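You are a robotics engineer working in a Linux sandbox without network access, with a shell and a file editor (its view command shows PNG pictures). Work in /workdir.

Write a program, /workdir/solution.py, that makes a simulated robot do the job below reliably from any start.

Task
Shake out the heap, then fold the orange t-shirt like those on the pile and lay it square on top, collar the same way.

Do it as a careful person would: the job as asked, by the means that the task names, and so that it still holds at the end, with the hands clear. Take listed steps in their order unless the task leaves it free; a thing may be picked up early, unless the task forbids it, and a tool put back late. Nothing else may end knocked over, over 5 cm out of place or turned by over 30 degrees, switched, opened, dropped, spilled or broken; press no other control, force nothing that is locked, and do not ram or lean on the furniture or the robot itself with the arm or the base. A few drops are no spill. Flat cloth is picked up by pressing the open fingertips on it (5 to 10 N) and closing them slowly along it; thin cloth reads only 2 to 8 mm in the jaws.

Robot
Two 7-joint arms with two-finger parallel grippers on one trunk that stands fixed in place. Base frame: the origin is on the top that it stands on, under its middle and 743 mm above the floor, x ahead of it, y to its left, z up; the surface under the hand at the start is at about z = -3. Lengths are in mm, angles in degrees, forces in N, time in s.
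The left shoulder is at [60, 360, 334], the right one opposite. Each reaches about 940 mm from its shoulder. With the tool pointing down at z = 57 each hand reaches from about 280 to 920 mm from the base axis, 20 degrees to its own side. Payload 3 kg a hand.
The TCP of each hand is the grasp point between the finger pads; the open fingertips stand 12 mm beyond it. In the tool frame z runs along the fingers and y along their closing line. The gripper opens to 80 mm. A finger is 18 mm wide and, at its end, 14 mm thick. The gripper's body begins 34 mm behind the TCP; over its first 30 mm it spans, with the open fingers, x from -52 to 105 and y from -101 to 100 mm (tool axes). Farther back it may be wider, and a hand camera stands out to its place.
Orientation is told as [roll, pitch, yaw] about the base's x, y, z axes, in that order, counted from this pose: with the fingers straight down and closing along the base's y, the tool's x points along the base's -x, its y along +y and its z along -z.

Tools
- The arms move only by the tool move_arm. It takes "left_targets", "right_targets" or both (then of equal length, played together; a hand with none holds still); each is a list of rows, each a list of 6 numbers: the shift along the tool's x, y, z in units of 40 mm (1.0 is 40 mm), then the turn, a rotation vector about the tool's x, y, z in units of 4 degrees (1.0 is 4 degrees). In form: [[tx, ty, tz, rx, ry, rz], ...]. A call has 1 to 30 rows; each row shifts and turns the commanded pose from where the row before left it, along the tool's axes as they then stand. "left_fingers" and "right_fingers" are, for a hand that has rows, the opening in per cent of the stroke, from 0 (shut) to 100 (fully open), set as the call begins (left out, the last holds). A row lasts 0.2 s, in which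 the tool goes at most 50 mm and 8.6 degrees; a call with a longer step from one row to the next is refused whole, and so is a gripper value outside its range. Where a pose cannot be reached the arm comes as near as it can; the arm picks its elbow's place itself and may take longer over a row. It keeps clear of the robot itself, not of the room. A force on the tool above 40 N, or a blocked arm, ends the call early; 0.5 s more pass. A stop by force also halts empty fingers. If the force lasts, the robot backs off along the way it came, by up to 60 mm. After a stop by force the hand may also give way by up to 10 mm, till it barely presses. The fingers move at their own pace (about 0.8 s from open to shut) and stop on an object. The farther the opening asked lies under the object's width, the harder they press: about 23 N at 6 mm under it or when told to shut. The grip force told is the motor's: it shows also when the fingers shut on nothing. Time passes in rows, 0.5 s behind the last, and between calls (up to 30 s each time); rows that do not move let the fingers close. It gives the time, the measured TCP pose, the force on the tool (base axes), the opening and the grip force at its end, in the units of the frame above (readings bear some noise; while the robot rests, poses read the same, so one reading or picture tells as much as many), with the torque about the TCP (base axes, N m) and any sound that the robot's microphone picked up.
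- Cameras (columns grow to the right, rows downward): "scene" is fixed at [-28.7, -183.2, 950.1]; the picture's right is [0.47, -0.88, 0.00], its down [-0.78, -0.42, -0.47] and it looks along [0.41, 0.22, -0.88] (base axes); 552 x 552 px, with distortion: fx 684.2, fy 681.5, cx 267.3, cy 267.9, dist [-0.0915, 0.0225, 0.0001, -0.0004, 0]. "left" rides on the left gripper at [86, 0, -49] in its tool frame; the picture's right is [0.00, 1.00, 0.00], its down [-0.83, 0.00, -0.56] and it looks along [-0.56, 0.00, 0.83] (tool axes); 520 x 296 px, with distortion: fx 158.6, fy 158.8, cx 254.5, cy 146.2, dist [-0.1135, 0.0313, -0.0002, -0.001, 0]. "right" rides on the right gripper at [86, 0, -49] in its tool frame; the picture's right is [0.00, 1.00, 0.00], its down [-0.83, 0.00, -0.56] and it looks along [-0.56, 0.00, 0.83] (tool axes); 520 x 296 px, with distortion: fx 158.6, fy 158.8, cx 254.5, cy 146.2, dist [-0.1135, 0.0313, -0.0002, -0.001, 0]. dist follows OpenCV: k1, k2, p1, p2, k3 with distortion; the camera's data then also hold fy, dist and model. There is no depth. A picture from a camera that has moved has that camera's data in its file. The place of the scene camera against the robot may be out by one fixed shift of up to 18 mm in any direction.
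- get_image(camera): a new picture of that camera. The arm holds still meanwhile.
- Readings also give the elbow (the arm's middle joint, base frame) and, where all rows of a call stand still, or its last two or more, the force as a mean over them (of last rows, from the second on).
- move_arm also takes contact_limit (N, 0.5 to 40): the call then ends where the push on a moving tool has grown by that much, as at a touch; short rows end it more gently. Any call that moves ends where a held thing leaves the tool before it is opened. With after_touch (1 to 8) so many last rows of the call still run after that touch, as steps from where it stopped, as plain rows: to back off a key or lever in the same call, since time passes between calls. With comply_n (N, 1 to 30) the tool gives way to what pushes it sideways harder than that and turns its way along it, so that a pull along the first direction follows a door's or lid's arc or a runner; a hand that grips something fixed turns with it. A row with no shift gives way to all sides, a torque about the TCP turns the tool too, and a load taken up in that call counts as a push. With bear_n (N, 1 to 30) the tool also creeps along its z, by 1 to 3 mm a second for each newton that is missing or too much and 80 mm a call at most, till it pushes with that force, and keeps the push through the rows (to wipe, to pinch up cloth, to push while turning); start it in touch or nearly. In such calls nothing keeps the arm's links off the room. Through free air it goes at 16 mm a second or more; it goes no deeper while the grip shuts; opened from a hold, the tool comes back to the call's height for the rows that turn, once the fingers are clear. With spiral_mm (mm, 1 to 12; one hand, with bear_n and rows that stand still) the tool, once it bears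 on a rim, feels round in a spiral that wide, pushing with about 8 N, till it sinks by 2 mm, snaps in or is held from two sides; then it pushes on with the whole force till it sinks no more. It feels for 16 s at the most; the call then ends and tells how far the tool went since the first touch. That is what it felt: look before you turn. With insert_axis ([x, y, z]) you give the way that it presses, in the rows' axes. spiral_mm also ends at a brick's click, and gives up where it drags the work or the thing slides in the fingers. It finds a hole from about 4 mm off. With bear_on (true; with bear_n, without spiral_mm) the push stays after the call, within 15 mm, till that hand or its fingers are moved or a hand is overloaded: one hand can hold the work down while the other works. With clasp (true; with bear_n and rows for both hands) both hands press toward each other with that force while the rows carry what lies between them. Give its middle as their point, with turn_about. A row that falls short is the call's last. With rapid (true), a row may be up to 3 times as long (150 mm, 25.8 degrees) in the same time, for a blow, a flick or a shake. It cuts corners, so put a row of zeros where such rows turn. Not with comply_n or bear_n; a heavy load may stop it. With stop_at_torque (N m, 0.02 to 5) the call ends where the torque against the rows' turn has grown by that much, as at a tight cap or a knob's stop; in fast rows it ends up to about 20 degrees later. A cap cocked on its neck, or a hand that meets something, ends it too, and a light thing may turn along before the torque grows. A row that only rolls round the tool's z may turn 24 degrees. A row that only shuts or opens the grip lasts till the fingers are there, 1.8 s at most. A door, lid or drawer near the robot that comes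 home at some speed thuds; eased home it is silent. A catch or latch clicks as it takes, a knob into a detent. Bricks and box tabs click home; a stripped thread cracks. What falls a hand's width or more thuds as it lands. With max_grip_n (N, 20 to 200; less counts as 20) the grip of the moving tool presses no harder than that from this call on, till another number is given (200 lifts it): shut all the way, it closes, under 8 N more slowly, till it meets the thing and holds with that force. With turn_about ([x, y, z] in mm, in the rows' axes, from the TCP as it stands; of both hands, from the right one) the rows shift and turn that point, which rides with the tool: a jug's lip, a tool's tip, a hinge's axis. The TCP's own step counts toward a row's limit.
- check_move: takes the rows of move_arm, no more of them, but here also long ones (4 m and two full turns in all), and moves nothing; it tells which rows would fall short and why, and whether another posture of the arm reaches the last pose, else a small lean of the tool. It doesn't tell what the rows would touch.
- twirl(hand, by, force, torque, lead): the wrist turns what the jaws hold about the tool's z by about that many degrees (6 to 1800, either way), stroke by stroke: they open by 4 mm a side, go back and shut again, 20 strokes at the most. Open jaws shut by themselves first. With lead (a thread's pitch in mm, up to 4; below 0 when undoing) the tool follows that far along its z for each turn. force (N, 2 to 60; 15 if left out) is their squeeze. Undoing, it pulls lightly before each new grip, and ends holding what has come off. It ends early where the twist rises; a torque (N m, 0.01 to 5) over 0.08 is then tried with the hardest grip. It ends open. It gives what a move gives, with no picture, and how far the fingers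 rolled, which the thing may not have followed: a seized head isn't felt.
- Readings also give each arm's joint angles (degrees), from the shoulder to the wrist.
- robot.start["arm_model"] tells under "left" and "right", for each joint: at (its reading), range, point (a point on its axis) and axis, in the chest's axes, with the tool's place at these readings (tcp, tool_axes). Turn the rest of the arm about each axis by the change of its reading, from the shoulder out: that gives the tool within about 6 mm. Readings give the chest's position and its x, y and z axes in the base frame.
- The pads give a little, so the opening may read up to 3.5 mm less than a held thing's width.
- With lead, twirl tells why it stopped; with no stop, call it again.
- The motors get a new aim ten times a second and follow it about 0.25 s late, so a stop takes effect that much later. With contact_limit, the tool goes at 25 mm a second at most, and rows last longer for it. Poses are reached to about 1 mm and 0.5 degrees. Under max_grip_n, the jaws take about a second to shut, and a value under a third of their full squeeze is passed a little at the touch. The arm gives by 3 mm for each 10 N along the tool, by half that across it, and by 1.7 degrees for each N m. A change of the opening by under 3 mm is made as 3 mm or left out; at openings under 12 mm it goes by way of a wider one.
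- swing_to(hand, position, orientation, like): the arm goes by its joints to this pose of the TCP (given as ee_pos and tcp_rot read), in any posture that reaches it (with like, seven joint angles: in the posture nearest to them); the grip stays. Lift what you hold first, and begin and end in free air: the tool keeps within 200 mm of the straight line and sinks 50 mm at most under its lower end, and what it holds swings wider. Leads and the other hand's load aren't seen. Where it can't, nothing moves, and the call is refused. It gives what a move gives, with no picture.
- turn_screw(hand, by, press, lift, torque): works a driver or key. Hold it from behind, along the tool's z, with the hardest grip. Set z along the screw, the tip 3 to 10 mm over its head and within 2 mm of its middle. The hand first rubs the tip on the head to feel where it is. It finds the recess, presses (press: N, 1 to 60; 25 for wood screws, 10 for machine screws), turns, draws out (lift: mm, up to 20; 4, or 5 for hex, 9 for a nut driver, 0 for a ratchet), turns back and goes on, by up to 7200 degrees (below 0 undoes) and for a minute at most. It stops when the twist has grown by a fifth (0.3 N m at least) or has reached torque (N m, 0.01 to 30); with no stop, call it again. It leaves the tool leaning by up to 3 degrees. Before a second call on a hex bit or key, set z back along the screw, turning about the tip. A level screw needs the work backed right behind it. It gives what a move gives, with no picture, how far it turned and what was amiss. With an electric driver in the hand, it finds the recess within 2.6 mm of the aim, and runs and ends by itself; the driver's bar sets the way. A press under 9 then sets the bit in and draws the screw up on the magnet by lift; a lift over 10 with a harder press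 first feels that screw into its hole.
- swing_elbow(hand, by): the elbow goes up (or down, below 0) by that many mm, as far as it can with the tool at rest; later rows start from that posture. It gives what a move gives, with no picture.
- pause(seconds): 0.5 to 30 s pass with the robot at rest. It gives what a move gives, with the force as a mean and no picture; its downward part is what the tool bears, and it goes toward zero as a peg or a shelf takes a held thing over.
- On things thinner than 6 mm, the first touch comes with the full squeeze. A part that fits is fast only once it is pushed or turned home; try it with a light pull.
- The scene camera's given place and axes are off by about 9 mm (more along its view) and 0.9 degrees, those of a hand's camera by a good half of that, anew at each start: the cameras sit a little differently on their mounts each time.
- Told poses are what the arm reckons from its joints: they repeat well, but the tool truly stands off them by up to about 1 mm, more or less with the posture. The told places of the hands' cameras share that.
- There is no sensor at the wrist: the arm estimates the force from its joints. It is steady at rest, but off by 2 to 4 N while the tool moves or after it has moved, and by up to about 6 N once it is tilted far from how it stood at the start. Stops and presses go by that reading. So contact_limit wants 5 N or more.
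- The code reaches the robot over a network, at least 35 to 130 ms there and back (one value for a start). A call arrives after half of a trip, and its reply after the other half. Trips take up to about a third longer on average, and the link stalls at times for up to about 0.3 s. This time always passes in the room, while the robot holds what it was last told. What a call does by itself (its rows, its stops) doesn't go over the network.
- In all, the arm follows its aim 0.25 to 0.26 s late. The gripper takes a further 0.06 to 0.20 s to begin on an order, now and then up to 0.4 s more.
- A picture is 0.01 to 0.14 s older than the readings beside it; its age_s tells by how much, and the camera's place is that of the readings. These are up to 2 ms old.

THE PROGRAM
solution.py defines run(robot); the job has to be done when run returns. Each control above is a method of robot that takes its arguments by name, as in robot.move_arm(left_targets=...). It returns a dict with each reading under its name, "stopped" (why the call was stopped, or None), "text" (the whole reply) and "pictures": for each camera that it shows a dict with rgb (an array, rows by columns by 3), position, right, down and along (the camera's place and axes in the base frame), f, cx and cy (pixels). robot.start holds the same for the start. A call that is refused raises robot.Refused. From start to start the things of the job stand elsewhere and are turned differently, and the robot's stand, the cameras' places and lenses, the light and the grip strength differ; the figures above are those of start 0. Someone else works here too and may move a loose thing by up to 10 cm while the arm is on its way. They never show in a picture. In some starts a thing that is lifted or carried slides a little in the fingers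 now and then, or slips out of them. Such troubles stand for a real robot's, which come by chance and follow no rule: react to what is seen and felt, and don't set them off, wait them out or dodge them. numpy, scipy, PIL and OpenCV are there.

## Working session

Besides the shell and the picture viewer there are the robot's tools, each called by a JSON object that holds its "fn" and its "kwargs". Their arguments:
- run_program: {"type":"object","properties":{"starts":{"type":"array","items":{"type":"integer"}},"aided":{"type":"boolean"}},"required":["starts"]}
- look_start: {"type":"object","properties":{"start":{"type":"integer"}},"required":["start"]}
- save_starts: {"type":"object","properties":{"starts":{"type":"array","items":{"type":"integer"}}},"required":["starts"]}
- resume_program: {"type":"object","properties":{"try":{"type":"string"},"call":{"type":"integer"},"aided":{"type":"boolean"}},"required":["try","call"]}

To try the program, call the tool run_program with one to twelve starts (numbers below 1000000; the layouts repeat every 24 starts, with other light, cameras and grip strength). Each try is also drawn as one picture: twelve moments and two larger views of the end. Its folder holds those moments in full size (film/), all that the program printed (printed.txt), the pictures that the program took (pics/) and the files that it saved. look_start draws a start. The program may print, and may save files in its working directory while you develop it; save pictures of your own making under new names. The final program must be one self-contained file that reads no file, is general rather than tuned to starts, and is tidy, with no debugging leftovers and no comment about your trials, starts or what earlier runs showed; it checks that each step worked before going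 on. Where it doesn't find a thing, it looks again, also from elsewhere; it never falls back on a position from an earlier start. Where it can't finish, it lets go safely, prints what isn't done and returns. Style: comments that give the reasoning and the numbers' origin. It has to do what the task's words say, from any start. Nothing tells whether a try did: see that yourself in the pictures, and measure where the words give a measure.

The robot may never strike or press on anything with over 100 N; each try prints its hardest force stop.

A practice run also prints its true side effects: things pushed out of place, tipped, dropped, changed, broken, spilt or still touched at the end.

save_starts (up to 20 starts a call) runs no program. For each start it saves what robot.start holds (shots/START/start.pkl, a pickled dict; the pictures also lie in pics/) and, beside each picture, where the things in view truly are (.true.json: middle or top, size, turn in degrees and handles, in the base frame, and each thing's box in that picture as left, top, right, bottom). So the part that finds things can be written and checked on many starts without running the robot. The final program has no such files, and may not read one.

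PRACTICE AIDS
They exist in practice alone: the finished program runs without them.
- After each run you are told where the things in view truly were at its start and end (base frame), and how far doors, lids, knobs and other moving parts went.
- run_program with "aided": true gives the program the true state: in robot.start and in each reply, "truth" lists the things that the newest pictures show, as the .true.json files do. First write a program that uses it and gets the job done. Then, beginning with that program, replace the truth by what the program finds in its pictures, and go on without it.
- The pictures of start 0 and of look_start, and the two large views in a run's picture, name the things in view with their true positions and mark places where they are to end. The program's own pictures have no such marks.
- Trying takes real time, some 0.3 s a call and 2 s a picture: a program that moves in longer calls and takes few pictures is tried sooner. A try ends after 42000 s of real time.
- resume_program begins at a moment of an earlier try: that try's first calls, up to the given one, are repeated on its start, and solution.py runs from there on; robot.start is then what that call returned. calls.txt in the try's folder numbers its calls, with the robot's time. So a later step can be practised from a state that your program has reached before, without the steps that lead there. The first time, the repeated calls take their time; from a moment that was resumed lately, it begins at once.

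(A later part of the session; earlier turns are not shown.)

```bash
cd /workdir && python3 - <<'EOF'
import re
s=open('src/30_vision.py').read()
a=s.index("# The cameras pass light"); b=s.index("# Where a true-mounted")
s=s[:a]+'''# For one material, red - green rises and falls again as the light grows, because the cameras
# compress highlights. This is that curve for wood, over the green value. Measured against it,
# a material reads about the same in light and shadow, and the cloth 1.8 times the table.
WOOD_CURVE = ((15, 30, 60, 90, 120, 150, 180, 210, 235, 255), (10, 18, 26, 34, 38, 35, 30, 25, 17, 10))
CLOTH_OVER_TABLE = 1.8

'''+s[b:]
a=s.index("def log_light"); b=s.index("def undistort")
s=s[:a]+'''def smoothed(picture):
    return cv2.GaussianBlur(np.float32(picture["rgb"]), (0, 0), 0.7)


'''+s[b:]
s=s.replace('''        smooth = [cv2.GaussianBlur(np.float32(p["rgb"]), (0, 0), 0.7) for p in pictures]
        colour = np.max([s[..., 0] - s[..., 2] for s in smooth], axis=0)''','''        colour = np.max([rgb[..., 0] - rgb[..., 2] for rgb in map(smoothed, pictures)], axis=0)''')
s=s.replace('''        light = log_light(picture["rgb"])
        light[camera.blind] = np.nan
        self.layers = {"redness": light[..., 0] - light[..., 1], "light": light[..., 1]}''','''        rgb = smoothed(picture)
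        rgb[camera.blind] = np.nan
        red, green = rgb[..., 0], rgb[..., 1]
        self.layers = {"redness": np.float32((red - green) / np.interp(green, *WOOD_CURVE)),
                       "light": np.log(green + 5)}''')
open('src/30_vision.py','w').write(s)
s=open('src/10_base.py').read()
s=s.replace('''    return np.array([np.cos(np.radians(angle)), np.sin(np.radians(angle))])''','''    return np.stack([np.cos(np.radians(angle)), np.sin(np.radians(angle))], -1)''')
s=s.replace('''def at(xy, z):
    return np.array([xy[0], xy[1], z], float)


''','')
open('src/10_base.py','w').write(s)
EOF
cat > src/20_arms.py <<'EOF'
# ---------------------------------------------------------------- the arms' shape and reach

# A pose is [x, y, z, yaw, pitch, roll] of the TCP. At yaw 0 the fingers close along y and the
# camera is on the -x side; a positive pitch leans the hand away from its camera. A way is an
# array of poses, and "ways" holds one for each hand that moves.
SHOULDER = {hand: np.array([60.0, 360 * SIDE[hand], 334]) for hand in HANDS}
UPPER_ARM, FOREARM, WRIST_OFFSET, HAND_LENGTH = 327, 393, 88, 207     # from the arm model
WRIST_SPAN = (205, 710)           # shoulder to wrist, with the elbow at the ends of its range
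JOINT_RANGE = 164                 # of the first and the last joint, either way from its middle
FINGERTIP = 12                    # beyond the TCP
STROKE = 80

# Balls [x, y, z, radius] that cover a hand (tool frame) and the mast between the arms.
HAND_BALLS = np.array([[0, 0, -5, 35], [0, -65, -70, 45], [0, 65, -70, 45], [0, 0, -70, 52],
                       [80, 0, -60, 35], [0, 0, -140, 55], [0, 0, -220, 60]], float)
MAST_BALLS = np.array([[0, 0, 25, 60], [30, 0, 100, 45], [-25, 0, 100, 45], [-80, 0, 100, 45]]
                      + [[-0.2 * (z - 110), 0, z, 30] for z in range(170, 900, 60)], float)


def pose(xy, z, yaw, pitch=0, roll=0):
    xy = np.asarray(xy, float)
    return np.stack(np.broadcast_arrays(xy[..., 0], xy[..., 1], z, yaw, pitch, roll), -1)


def raised(poses, by):
    return poses + np.array([0, 0, by, 0, 0, 0])


def tool_axes(poses):
    turns = Rotation.from_euler("ZYX", poses.reshape(-1, 6)[:, 3:], degrees=True)
    return (turns.as_matrix() * [-1, 1, -1]).reshape(poses.shape[:-1] + (3, 3))


def bearing(hand, poses):
    return angle_of(poses[..., :2] - SHOULDER[hand][:2])


def wrist_turn(hand, poses):
    """How far the last joint stands from the middle of its range, which is at -45."""
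    return poses[..., 3] - bearing(hand, poses) + 45 * SIDE[hand]


def unwound(hand, way):
    """The way with whole turns taken off its yaw, so that it begins in the wrist's range."""
    way = np.array(way, float, ndmin=2)
    way[..., 3] -= 360 * np.round(wrist_turn(hand, way[..., :1, :]) / 360)
    return way


def arm_shape(hand, poses):
    """Balls that cover the arm with its elbow up, and how far it is from its joints' ends."""
    axes, shoulder, up = tool_axes(poses), SHOULDER[hand], np.array([0, 0, 1.0])
    along_tool = axes[..., 2]
    flange = poses[..., :3] - HAND_LENGTH * along_tool
    back = (shoulder - flange) * [1, 1, 0]
    wrist = flange + WRIST_OFFSET * unit(back - along_tool * (back * along_tool).sum(-1, keepdims=True))
    span, out = norm(wrist - shoulder)[..., None], unit(wrist - shoulder)
    foot = (span ** 2 + UPPER_ARM ** 2 - FOREARM ** 2) / (2 * span)
    rise = np.sqrt(np.maximum(UPPER_ARM ** 2 - foot ** 2, 0))
    elbow = shoulder + foot * out + rise * unit(up - out * out[..., 2:])

    balls = [(poses[..., :3] + axes @ ball[:3], ball[3]) for ball in HAND_BALLS]
    balls += [(wrist + share * (elbow - wrist), 70) for share in (0, 0.25, 0.5, 0.75)]
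    balls += [(elbow + share * (shoulder - elbow), 100) for share in (0, 0.5, 1)]
    balls += [(np.broadcast_to(shoulder - drop * up, elbow.shape), 90) for drop in (140, 280)]
    turn = np.maximum(abs(wrist_turn(hand, poses)), abs(bearing(hand, poses)))
    slack = np.min([span[..., 0] - WRIST_SPAN[0], WRIST_SPAN[1] - span[..., 0],
                    4 * (JOINT_RANGE - 3 - turn)], axis=0)          # a degree counts as 4 mm
    return (np.stack([b[0] for b in balls], -2), np.array([b[1] for b in balls])), slack


def gap(first, second):
    """The least distance between two sets of balls."""
    a, b = np.float32(first[0]), np.float32(second[0])
    squares = (a * a).sum(-1)[..., None] + (b * b).sum(-1)[..., None, :] - 2 * a @ np.swapaxes(b, -1, -2)
    return (np.sqrt(np.abs(squares)) - np.float32(first[1][:, None] + second[1])).min((-1, -2))


def margin(ways):
    """How far the arms keep from their joints' ends, the mast and each other along the ways."""
    shapes, slacks = zip(*(arm_shape(hand, way) for hand, way in ways.items()))
    gaps = [gap(shape, (MAST_BALLS[:, :3], MAST_BALLS[:, 3])) for shape in shapes]
    gaps += [gap(*shapes)] if len(shapes) == 2 else []
    return np.min(gaps + list(slacks), axis=0).min(-1)


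def swing(hand, start, goal, count=12):
    """A way that swings about the arm's own foot and keeps high for most of its length."""
    share = np.linspace(0, 1, count + 1)[1:]
    way, foot = start + share[:, None] * (goal - start), SHOULDER[hand][:2]
    radius = np.interp(share, (0, 1), (norm(start[:2] - foot), norm(goal[:2] - foot)))
    angle = np.interp(share, (0, 1), (bearing(hand, start), bearing(hand, goal)))
    way[:, :2] = foot + radius[:, None] * heading(angle)
    way[:, 2] = start[2] + (goal[2] - start[2]) * (share ** 2 if goal[2] < start[2] else share * (2 - share))
    return way


# ---------------------------------------------------------------- moving

PARKED = {hand: pose((400, 480 * SIDE[hand]), 400, 0) for hand in HANDS}
ROW_TIME = 0.2
BRISK, CALM, GENTLE = 400, 200, 100       # speeds in mm/s
EMPTY_JAWS = 1.2                          # cloth reads 2 mm or more


class Arms:
    """Both arms, moved through poses in the base frame."""

    def __init__(self, robot):
        self.robot, self.reading = robot, robot.start

    def pose(self, hand):
        return unwound(hand, [*self.reading[hand + "_ee_pos"], *self.reading[hand + "_tcp_rot"][::-1]])[0]

    def force(self, hand):
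        return np.array(self.reading[hand + "_contact_force"])

    def opening(self, hand):
        return self.reading[hand + "_gripper_width"]

    def rows(self, hand, way):
        """The tool's own steps that lead from where it is through these poses."""
        way = np.vstack([self.pose(hand), way])
        axes = tool_axes(way)
        shifts = np.einsum("nij,ni->nj", axes[:-1], np.diff(way[:, :3], axis=0))
        turns = Rotation.from_matrix(np.swapaxes(axes[:-1], 1, 2) @ axes[1:]).as_rotvec(degrees=True)
        return np.hstack([shifts / 40, turns / 4]).round(5).tolist()

    def play(self, rows, opening=None, **options):
        for first in range(0, max(map(len, rows.values())), 30):
            call = {hand + "_targets": steps[first:first + 30] for hand, steps in rows.items()}
            if opening is not None:
                call.update({hand + "_fingers": 100 * opening / STROKE for hand in rows})
            try:
                self.reading = self.robot.move_arm(**call, **options)
            except self.robot.Refused as refusal:
                raise Trouble(f"a move was refused: {refusal}")
            if self.reading["stopped"]:
                raise Trouble(self.reading["stopped"])

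    def stay(self, hands, seconds, opening=None, **options):
        self.play({hand: [[0] * 6] * round(seconds / ROW_TIME) for hand in hands}, opening, **options)

    def follow(self, ways, speeds=CALM, opening=None, **options):
        """Go straight from pose to pose, all hands in step, with a speed for each leg or for all."""
        ways = {hand: np.vstack([self.pose(hand), way]) for hand, way in ways.items()}
        legs = np.array([np.diff(way, axis=0) for way in ways.values()])
        # A row may turn by a degree for each 6 mm that it may go.
        lengths = np.maximum(norm(legs[..., :3]), 4 * norm(legs[..., 3:])).max(0)
        counts = np.maximum(np.ceil(lengths / (ROW_TIME * np.asarray(speeds)) - 0.1), 1).astype(int)
        marks = np.concatenate([leg + np.arange(1, n + 1) / n for leg, n in enumerate(counts)])
        rows = {hand: self.rows(hand, np.transpose([np.interp(marks, range(len(way)), v) for v in way.T]))
                for hand, way in ways.items()}
        if "bear_n" not in options:
            options["rapid"] = True
        self.play(rows, opening, **options)
        for hand, way in ways.items():
            if norm(self.pose(hand)[:3] - way[-1, :3]) > 25:
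                raise Trouble(f"the {hand} hand fell short of its aim")

    def travel(self, goals, opening=None):
        """Take empty hands to these poses through free air: together, or one after the other."""
        now = {hand: self.pose(hand) for hand in HANDS}
        goals = {**now, **{hand: unwound(hand, goal)[0] for hand, goal in goals.items()}}
        routes = [[goals]] + [[{**now, hand: goals[hand]}, goals] for hand in HANDS]
        routes += [[{**now, hand: PARKED[hand]}, {**goals, hand: PARKED[hand]}, goals] for hand in HANDS]

        def ways_of(route):
            legs = []
            for a, b in zip([now] + route, route):
                length = max(max(1.2 * norm((b[h] - a[h])[:3]), 4 * norm((b[h] - a[h])[3:])) for h in HANDS)
                legs.append({h: swing(h, a[h], b[h], int(length / 65) + 1) for h in HANDS})
            return {hand: np.vstack([leg[hand] for leg in legs]) for hand in HANDS}

        ends = margin({hand: np.array([now[hand], goals[hand]]) for hand in HANDS})
        for needed in (min(ends - 3, 25), min(ends - 3, 0)):
            for ways in map(ways_of, routes):
                if margin(ways) >= needed:
                    return self.follow(ways, 1.25 * BRISK, opening)
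        raise Trouble("the arms are in each other's way")


EOF
cat > src/35_shirt.py <<'EOF'
# ---------------------------------------------------------------- the shirt's outline

# The flat shirt, measured in top-down maps; x runs from the hem to the collar.
HEM, ARMPIT, CUFF_LOW, CUFF_HIGH, SHOULDER_SEAM, NECK = HALF_SHIRT = np.array(
    [[0, 175], [285, 175], [275, 225], [365, 270], [420, 160], [450, 55]], float)
SHIRT = np.vstack([HALF_SHIRT, [[435, 0]], HALF_SHIRT[::-1] * [1, -1]])
SHIRT_MIDDLE = np.array([235.0, 0])
SHIRT_EDGE = outline_points(SHIRT, 12)
_FLAT = Grid(SHIRT_MIDDLE, 400, 4)
_FLAT_DEPTH = _FLAT.depth_in(_FLAT.fill(SHIRT))


def depth_in_shirt(local):
    return _FLAT.sample(_FLAT_DEPTH, local)


def both_sides(point):
    return np.array([point, point]) * [[1, 1], [1, -1]]


class Cloth:
    """The shirt as seen from above: its mask in a map and its outline."""

    def __init__(self, grid, mask, orange):
        self.grid, self.mask, self.orange = grid, mask, orange
        self.depth = grid.depth_in(mask)
        self.edge = outline_points(ndimage.gaussian_filter1d(grid.outline(mask), 1.5, axis=0, mode="wrap"), 6)
        self.middle = grid.xy[mask].mean(0)
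        self.area = mask.sum() * grid.cell ** 2

    def inside(self, point, depth):
        """The place nearest to a point that lies so deep in the cloth."""
        places = self.grid.xy[self.depth >= min(depth, self.depth.max())]
        return places[norm(places - point).argmin()]

    def ends(self):
        """The two points of the outline that are farthest apart."""
        apart = norm(self.edge[:, None] - self.edge)
        return self.edge[list(np.unravel_index(apart.argmax(), apart.shape))]

    def tips(self):
        """Corners and lobes, the one with the least cloth around it first."""
        around = ndimage.gaussian_filter(np.float32(self.mask), 40 / self.grid.cell)
        around = self.grid.sample(around, self.edge)
        peaks = np.flatnonzero(around == ndimage.minimum_filter1d(around, 21, mode="wrap"))
        return self.edge[peaks[around[peaks].argsort()]]

    def print_area(self):
        return ((self.depth > 10) & (self.orange < -0.2)).sum() * self.grid.cell ** 2


class Lie:
    """The shirt lying flat but for one straight fold, which may also miss it altogether."""

    def __init__(self, numbers):
        x, y, angle, fold_angle, self.fold_offset = self.numbers = numbers
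        self.frame = Frame(np.array([x, y]) - SHIRT_MIDDLE[0] * heading(angle), angle)
        self.fold_normal = heading(fold_angle)

    def past_fold(self, local):
        return (local - SHIRT_MIDDLE) @ self.fold_normal - self.fold_offset

    def place(self, local):
        """Where these points of the flat shirt lie."""
        over = np.maximum(self.past_fold(local), 0)[..., None]
        return self.frame.to_base(local - 2 * over * self.fold_normal)

    def overlap(self, local):
        """How deep these points lie over or under the part on the fold's other side."""
        mirrored = local - 2 * self.past_fold(local)[..., None] * self.fold_normal
        return depth_in_shirt(mirrored)

    def misses(self, cloth):
        """How far the seen outline is from this one, and this one outside the seen."""
        local = self.frame.to_local(cloth.edge[::2])
        depth = np.minimum(np.maximum(depth_in_shirt(local), self.overlap(local)), -self.past_fold(local))
        return np.concatenate([depth, np.minimum(cloth.grid.sample(cloth.depth, self.place(SHIRT_EDGE)), 0)])

    def misfit(self, cloth):
        return np.sqrt((self.misses(cloth) ** 2).sum() / len(cloth.edge[::2]))


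def radii(points, centre):
    """How far a shape reaches from a centre, in 72 directions."""
    reach = np.zeros(72)
    np.maximum.at(reach, np.int32(np.round(angle_of(points - centre) / 5)) % 72, norm(points - centre))
    return reach


@functools.lru_cache
def folded_shapes():
    """Fold, middle and radii of the shirt for folds all over it."""
    points = _FLAT.xy[::2, ::2][_FLAT_DEPTH[::2, ::2] > 0]
    shapes = []
    for fold in itertools.product(range(0, 360, 10), range(0, 241, 20)):
        lying = Lie((0, 0, 0, *fold)).place(points)
        cells = np.unique(np.round(lying / 12) @ [1, 1j]).mean() * 12
        middle = np.array([cells.real, cells.imag])
        shapes.append((fold, middle, radii(lying, middle)))
    return [np.array(column) for column in zip(*shapes)]


def fit_lie(cloth):
    """The once-folded shirt whose outline is most like the one seen."""
    folds, middles, reaches = folded_shapes()
    seen = radii(cloth.grid.xy[cloth.mask], cloth.middle)
    unlike = np.array([np.abs(reaches - np.roll(seen, -turn)).mean(1) for turn in range(72)])
    lies = []
    for turn in np.argsort(unlike.min(1))[:14]:
        shape = unlike[turn].argmin()
        guess = [*Frame(cloth.middle, 5 * turn).to_base(-middles[shape]), 5 * turn, *folds[shape]]
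        lies.append(Lie(optimize.least_squares(lambda numbers: Lie(numbers).misses(cloth), guess,
                                               loss="soft_l1", f_scale=10, max_nfev=25).x))
    return min(lies, key=lambda lie: lie.misfit(cloth))


EOF
bash dev/build.sh && python3 dev/t1.py
```

```text
Traceback (most recent call last):
  File "/workdir/dev/t1.py", line 3, in <module>
    from sol import *
  File "/workdir/dev/sol.py", line 562, in <module>
    @functools.lru_cache
     ^^^^^^^^^
NameError: name 'functools' is not defined. Did you forget to import 'functools'?
```

View /workdir/view/a.jpg

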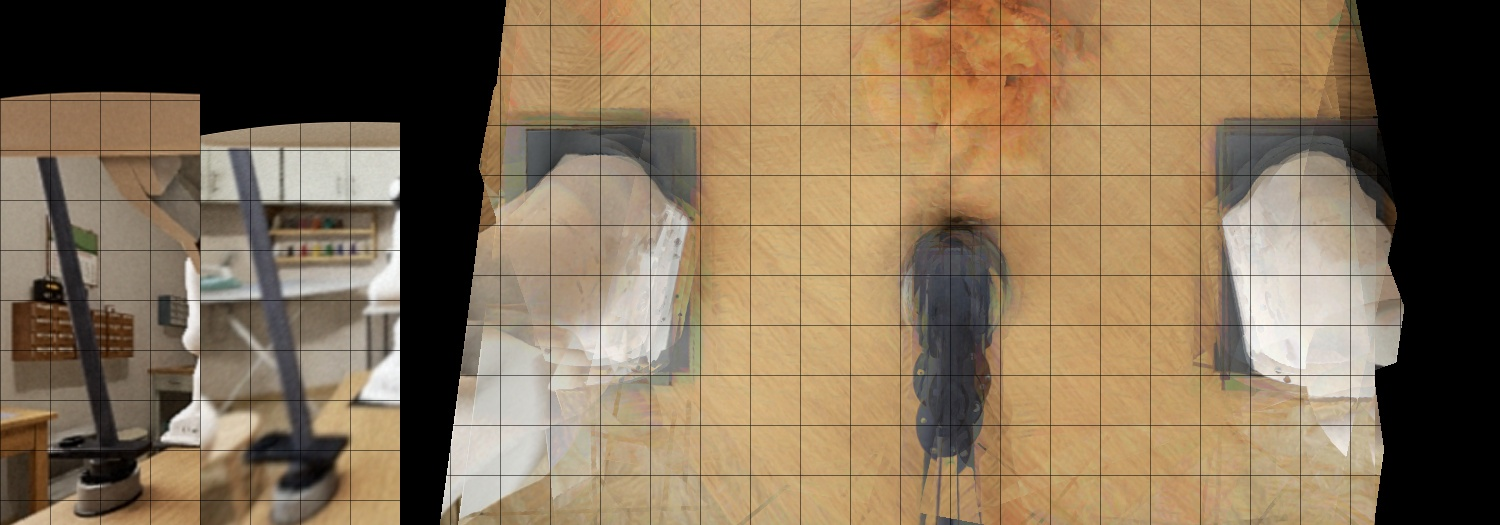

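```bash
cd /workdir && sed -i 's/^import itertools/import functools\nimport itertools/' src/10_base.py && bash dev/build.sh && python3 dev/t1.py
```

```text
0 [ 330. -220.] 146.5 [ 524. -566.] 30.0 1.16 (array([1., 5.]), -3.0) 1.2 0.3 0.1
1 [270.  90.] 52.0 [602. 194.] 150.0 1.31 (array([-8.,  6.]), -5.0) 0.99 0.2 0.1
2 [320. -30.] 104.75 [454. 356.] 210.0 1.22 (array([-9.,  2.]), -2.0) 1.11 0.2 0.1
3 [320. 130.] 35.25 [676. 156.] 140.0 1.14 (array([-10.,  14.]), 0.0) 0.94 0.2 0.1
4 [270. 100.] 39.25 [590. 180.] 110.0 0.95 (array([-10.,   5.]), 2.0) 1.05 0.2 0.1
5 [110.   0.] 40.0 [-206.  -64.] 320.0 0.77  0.94 0.2 0.1
6 [300. 110.] 42.5 [584. 130.] 150.0 1.27 (array([-9., 14.]), 0.0) 0.76 0.2 0.1
7 [ 280. -180.] 136.75 [ 426. -484.] 70.0 1.0 (array([-11.,   5.]), 3.0) 1.11 0.2 0.1
8 [210.  50.] 84.75 [398. 250.] 190.0 1.19 (array([-7., 10.]), -1.0) 1.22 0.2 0.1
9 [190.  70.] 88.0 [342. 276.] 200.0 1.43 (array([-3.,  3.]), -6.0) 1.08 0.2 0.1
10 [330. 140.] 36.0 [698. 130.] 120.0 1.4 (array([-11.,   6.]), -3.0) 0.99 0.2 0.1
11 [180.  30.] 31.25 [-178.  -64.] 290.0 0.92  0.95 0.3 0.1
12 [270. 180.] 41.5 [584. 212.] 150.0 1.33 (array([-10.,  11.]), 4.0) 0.97 0.3 0.1
13 [360. 160.] 33.75 [656. 102.] 140.0 1.44 (array([-6.,  1.]), -6.0) 0.86 0.2 0.1
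14 [ 20. -20.] 37.5 [-320.  -42.] 310.0 1.22  1.02 0.2 0.1
15 [120.  20.] 42.5 [-262.  -38.] 330.0 1.22  0.86 0.3 0.1
16 [140.  20.] 45.5 [-164. -140.] 310.0 0.94  1.19 0.3 0.1
17 [160.  10.] 42.5 [-192. -156.] 320.0 0.99  1.12 0.2 0.1
18 [160.   0.] 47.25 [-204. -142.] 330.0 0.89  1.16 0.3 0.1
19 [180. 130.] 84.0 [404. 360.] 150.0 1.49 (array([-9.,  8.]), -2.0) 1.02 0.3 0.1
20 [240. -50.] 95.25 [380. 246.] 170.0 1.3 (array([-9.,  9.]), -4.0) 1.08 0.3 0.1
21 [190. 120.] 102.5 [312. 404.] 210.0 1.49 (array([-8.,  8.]), 4.0) 1.07 0.2 0.1
22 [100. -50.] 44.0 [-186. -150.] 340.0 1.01  0.86 0.2 0.1
23 [ 270. -100.] 136.0 [ 326. -362.] 40.0 1.1 (array([-4.,  4.]), 2.0) 1.15 0.3 0.1
```

View /workdir/view/a.jpg

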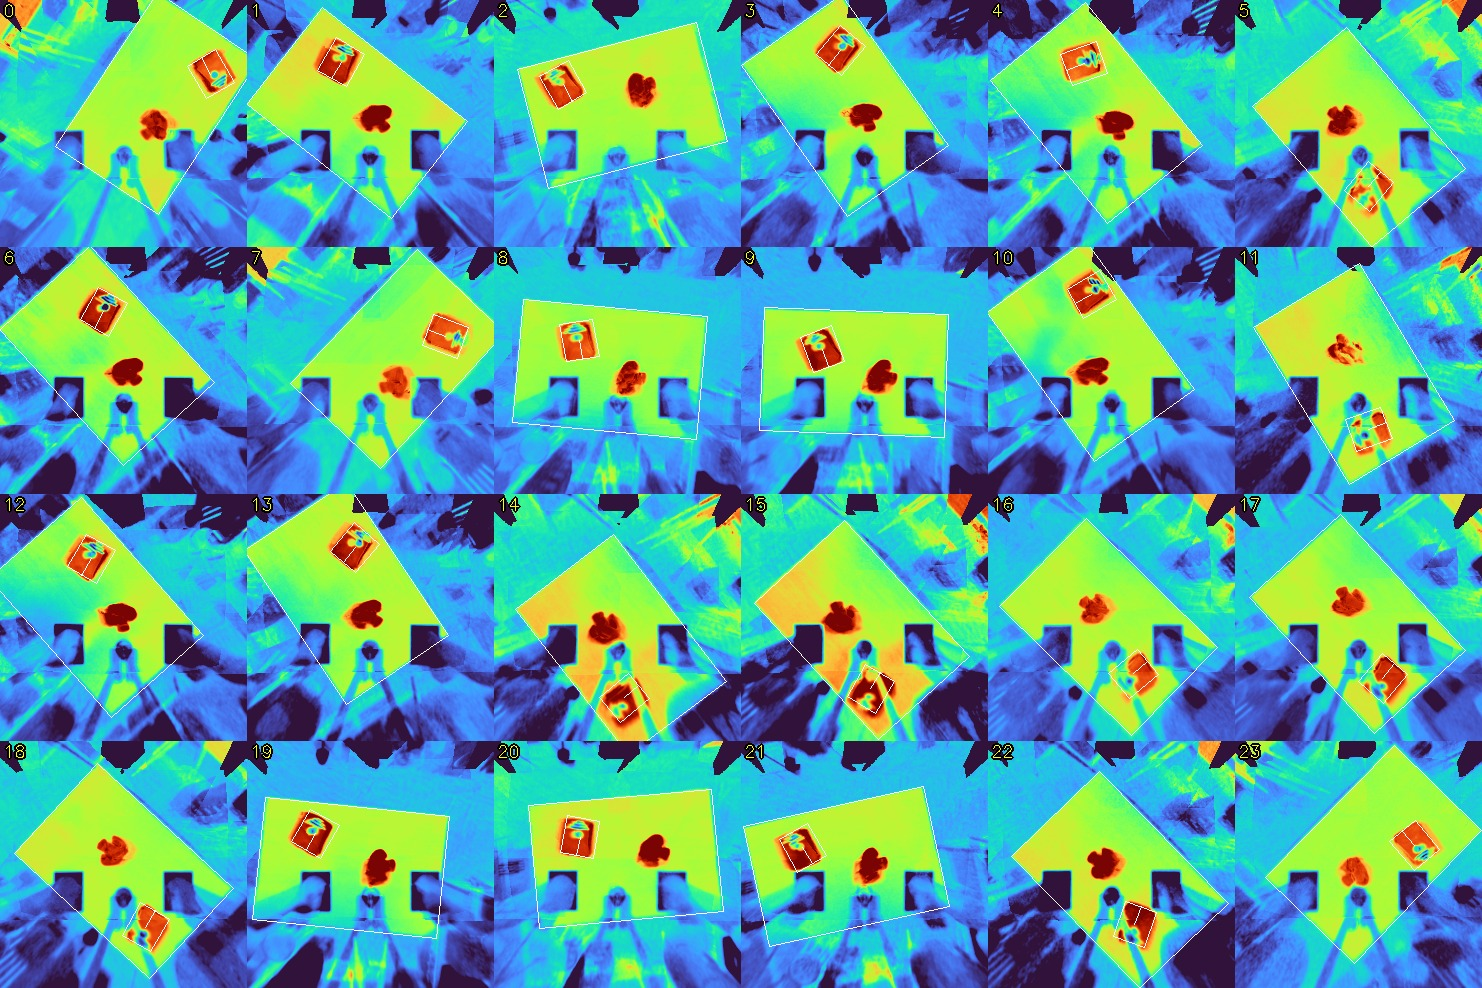

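```bash
cd /workdir && python3 - <<'EOF'
s=open('src/20_arms.py').read()
s=s.replace('''    gaps += [gap(*shapes)] if len(shapes) == 2 else []
''','''    gaps += [gap((at[..., :7, :], radii[:7]), (at[..., -4:, :], radii[-4:])) for at, radii in shapes]
    gaps += [gap(*shapes)] if len(shapes) == 2 else []
''').replace("return np.min(gaps + list(slacks), axis=0).min(-1)","return functools.reduce(np.minimum, gaps + list(slacks)).min(-1)")
open('src/20_arms.py','w').write(s)
EOF
cat > src/40_plan.py <<'EOF'
# ---------------------------------------------------------------- planning

AMPLE = 45                        # more room than this is no better
ROBOT_FEET = (box(-110, 160, 260, 460), box(-110, 160, -460, -260), box(-55, 58, -55, 55))


def hold(points, z, angle, tilt=0):
    """Poses for two hands at points to the left and right of a heading, closing along it.

    The cameras point away from each other. A positive tilt points the fingertips ahead.
    """
    sides = np.array([1, -1])
    z, angle, tilt = (np.asarray(v, float)[..., None] for v in (z, angle, tilt))
    return pose(points, z, angle - 90 * sides, 0, tilt * sides)


def abreast(middle, angle, span):
    return np.asarray(middle)[..., None, :] + left_of(heading(angle))[..., None, :] * [[span / 2], [-span / 2]]


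def manned(holds, count=2):
    """The ways for each choice of hands that could go through a series of holds."""
    for hands in (HANDS, HANDS[::-1]):
        ways = [(hand, unwound(hand, holds[..., side, :])) for side, hand in enumerate(hands)]
        yield from map(dict, itertools.combinations(ways, count))


def margin_parked(ways):
    """The margin of the ways, with a hand that has none parked."""
    return margin({hand: ways.get(hand, PARKED[hand][None]) for hand in HANDS})


def roomiest(choices):
    ways = max(choices, key=margin_parked)
    if margin_parked(ways) < -5:
        raise Trouble("the hands cannot get there")
    return ways


def in_frames(holds, places):
    """Holds that are given in a frame of their own, for each [x, y, angle] of that frame."""
    places = np.asarray(places, float)[..., None, None, :]
    ahead = heading(places[..., 2])
    xy = places[..., :2] + holds[..., :1] * ahead + holds[..., 1:2] * left_of(ahead)
    return pose(xy, holds[..., 2], holds[..., 3] + places[..., 2], holds[..., 4], holds[..., 5])


def places_for(outline, later, table, pile):
    """Frames [x, y, angle] where an outline lies clear and the later holds can be made.

    Also gives each one's merit: the least of the room around the outline and of the margins.
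    """
    grid = Grid(table.origin, 740, 10)
    things = grid.fill(*ROBOT_FEET, pile.to_base(box(-0.5, 0.55, -0.55, 0.55) * PILE_SIZE))
    room = np.float32(np.minimum(depth_in_box(table.to_local(grid.xy), TABLE_SIZE), -grid.depth_in(things)))
    probes = outline_points(outline, 30)
    probes = np.vstack([outline, probes, (probes + probes.mean(0)) / 2, probes.mean(0)])
    angles = np.arange(0, 360, 10)
    rooms = []
    for angle in angles:
        kernel = np.zeros((161, 161), np.uint8)
        kernel[tuple(np.int32(np.round(Frame((0, 0), angle).to_base(probes) / grid.cell) + 80).T)] = 1
        rooms.append(cv2.erode(room, kernel, borderValue=-999))
    rooms = np.array(rooms)
    turn, row, column = np.nonzero(rooms > min(rooms.max() - 40, 10))
    picks = np.random.default_rng(0).permutation(len(turn))[:2500]
    places = np.column_stack([grid.xy[row, column], angles[turn]])[picks]
    merits = np.minimum(rooms[turn, row, column][picks], AMPLE)
    for holds in later:
        merits = np.minimum(merits, np.max([margin(w) for w in manned(in_frames(holds, places))], axis=0))
    good = merits > min(merits.max() - 20, 0)
    return places[good], merits[good]


DRAG = 40                         # hanging cloth is dragged so far as it is laid, to draw it out


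def lay_plans(points, angle, middle, length, places, table_z):
    """Ways that take the cloth up at one or two points, let it hang and lay it at the places.

    Their poses: the pinch, five up to where it hangs, where its tail touches, the release.
    """
    start, span = points.mean(0), norm(points[0] - points[-1])
    hang = places[:, :2] - (length + DRAG) * heading(places[:, 2])
    # It is first peeled up toward its own middle, so that it isn't dragged over anything.
    share = np.array([0, 0, 0.25, 0.5, 0.75, 1, 1, 1])
    xy = (start + middle) / 2 + share[:, None] * (hang - (start + middle) / 2)[:, None]
    xy[:, 0], xy[:, -1] = start, places[:, :2]
    top = length + PILE_HEIGHT + 25
    z = table_z + np.array([15, 0.55 * top, 0.8 * top, 0.95 * top, top, top, length + 15, 28])
    tilt = np.array([0, 0, 0, 0, 0, 0, 0, -20])
    for extra in (0, 360):
        turn = (places[:, 2:] - angle) % 360 - extra
        angles = angle + share * turn
        for ways in manned(hold(abreast(xy, angles, span), z, angles, tilt), len(points)):
            yield ways, abs(turn[:, 0])


def best_lay(points, angles, middle, length, places, merits, table_z):
    """The ways of the lay with the most room and the least turning, and its merit."""
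    found = []
    for angle in angles:
        for ways, turn in lay_plans(points, angle, middle, length, places, table_z):
            if margin_parked({hand: way[0, :1] for hand, way in ways.items()}) < 0:
                continue
            reach = margin_parked({hand: way[:, 1:] for hand, way in ways.items()})
            score = np.where(reach > 0, np.minimum(merits, 3 * reach) + np.minimum(reach, 60) / 10 - turn / 20, -999)
            best = score.argmax()
            found.append(({hand: way[best] for hand, way in ways.items()}, score[best]))
    return max(found, key=lambda plan: plan[1], default=(None, -999))


# The folds, in the frame of the flat shirt: each side in over the back, then the hem up to
# the collar. The creases bulge by a few millimetres, which gives the pile's size.
FOLD_WIDTH = PILE_SIZE[1] - 10
FOLD_X = NECK[0] - (PILE_SIZE[0] - 12)


def fold_holds(points, crease, angle, table_z):
    """Holds that take two points over a crease through a given place, toward a heading."""
    ahead = heading(angle)
    points = points[np.argsort(-points @ left_of(ahead))]
    radius = (crease - points) @ ahead
    swung = np.linspace(0, 1, 7)
    xy = points + ((1 - np.cos(np.pi * swung))[:, None] * radius)[..., None] * ahead
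    holds = hold(xy, table_z + 15 + 15 * swung, angle, -20 * swung ** 2)
    # The arc is flatter than a circle, so that the flap stays slack and doesn't lift the rest.
    holds[..., 2] += 0.7 * np.sin(np.pi * swung)[:, None] * radius
    return holds


def nominal_folds():
    side = np.array([HEM + [20, -15], (CUFF_LOW + 2 * CUFF_HIGH) / 3 - [0, 20]])
    return [fold_holds(side * [1, s], (0, s * FOLD_WIDTH / 2), -90 * s, 0) for s in (1, -1)] + [
        fold_holds(both_sides([15, 78]), (FOLD_X, 0), 0, 0)]


EOF
bash dev/build.sh && cat > dev/t5.py <<'EOF'
import sys,time,pickle; sys.path.insert(0,'dev')
from sol import *
from tile import tile
L=pickle.load(open('dev/lay.pkl','rb')); ims=[]
for s,(to,ta,po,pa) in L.items():
    t0=time.time(); tb,pile=Frame(to,ta),Frame(po,pa)
    P,M=places_for(SHIRT,nominal_folds(),tb,pile)
    P0,M0=places_for(SHIRT,[],tb,pile)
    row=''.join('%4d'%(M[abs(wrap(P[:,2]-a))<=10].max()) if (abs(wrap(P[:,2]-a))<=10).any() else '   .' for a in range(0,360,30))
    print('%2d'%s,'%5d'%len(P),row,' room',M0.max().round(),round(time.time()-t0,1))
    g=Grid((200,0),800,6.5); im=np.zeros(g.shape+(3,),np.uint8)
    def pl(p,c): cv2.polylines(im,[np.int32(g.index(p)[:,::-1])],True,c)
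    pl(tb.to_base(box(-600,600,-400,400)),(255,255,255)); pl(pile.to_base(box(-122,122,-107,107)),(0,160,255))
    for f in ROBOT_FEET: pl(f,(160,160,160))
    b=P[M.argmax()]; pl(Frame(b[:2],b[2]).to_base(SHIRT),(0,255,0))
    ims.append(im[::-1,::-1])
tile(ims,6,'view/a.jpg',list(range(24)))
EOF
python3 dev/t5.py
```

```text
 0    24    .  -2   .   .  -2  11   .   .   .   .   .   .  room 45.0 0.6
 1    31    .   .   .   . -25  -9   .   .   .   . -23   .  room 26.0 0.3
 2    87   35  21   .   .  15  10  11   9   .   .   .  20  room 45.0 0.8
 3    36    .   . -39   . -25 -28   .   .   .   .   .   .  room 37.0 0.2
 4    25    .   .   .   . -16 -16   .   .   .   .   .   .  room 23.0 0.5
 5    47    .   .   .   .   .   .   .  20  12   .   .   0  room 45.0 0.7
 6    27    .   .   .   . -25 -16   .   .   .   .   .   .  room 5.0 0.8
 7    65    .  -8   .   .   .   6 -12   . -11   .   .   .  room 31.0 0.6
 8    65  -15   .   .   . -17   .   .   .   .   .   . -12  room 17.0 0.4
 9    81  -15   .   .   . -18   .   .   .   .   .   . -18  room 17.0 0.4
10    24    . -42 -37   . -24 -43   . -37   . -42   .   .  room 45.0 0.1
11   116    5   9   .   .   1  11  24  35  19   .   2  16  room 45.0 0.8
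12    99  -51 -57 -55   . -40 -48 -44 -50   .   . -42 -49  room 5.0 0.8
13    22    .   .   .   . -19 -29   .   . -33   .   .   .  room 27.0 0.3
14    36    .  -8   .   . -13   . -17  -8   0   .   .   .  room 35.0 0.3
15    62    . -10   .   .   .   .   .   6   7   .   .  -1  room 45.0 0.6
16    50    .   .   .   .   .   .   .  10  12   .   .   0  room 45.0 0.8
17    74    .   .   .   .   .   .   .  21  18   .   .  12  room 45.0 0.8
18    57    .   .   .   .   .   .   .  15  18   .   .  12  room 45.0 0.8
19    33    .   .   .   .   .   .  -6   .   .   .   .   .  room 23.0 0.6
20    23    .   .   .   . -21   .   .   .   .   .   . -12  room 45.0 0.2
21    36   -4   .   .   .  11   .   .   .   .   .   .   .  room 45.0 0.5
22    70    .   .   .   .   .   .   .  19  18   .   .   .  room 45.0 0.6
23    78  -12   .  -9   .   .   5  -4 -13 -12   .   .   .  room 19.0 0.8
```

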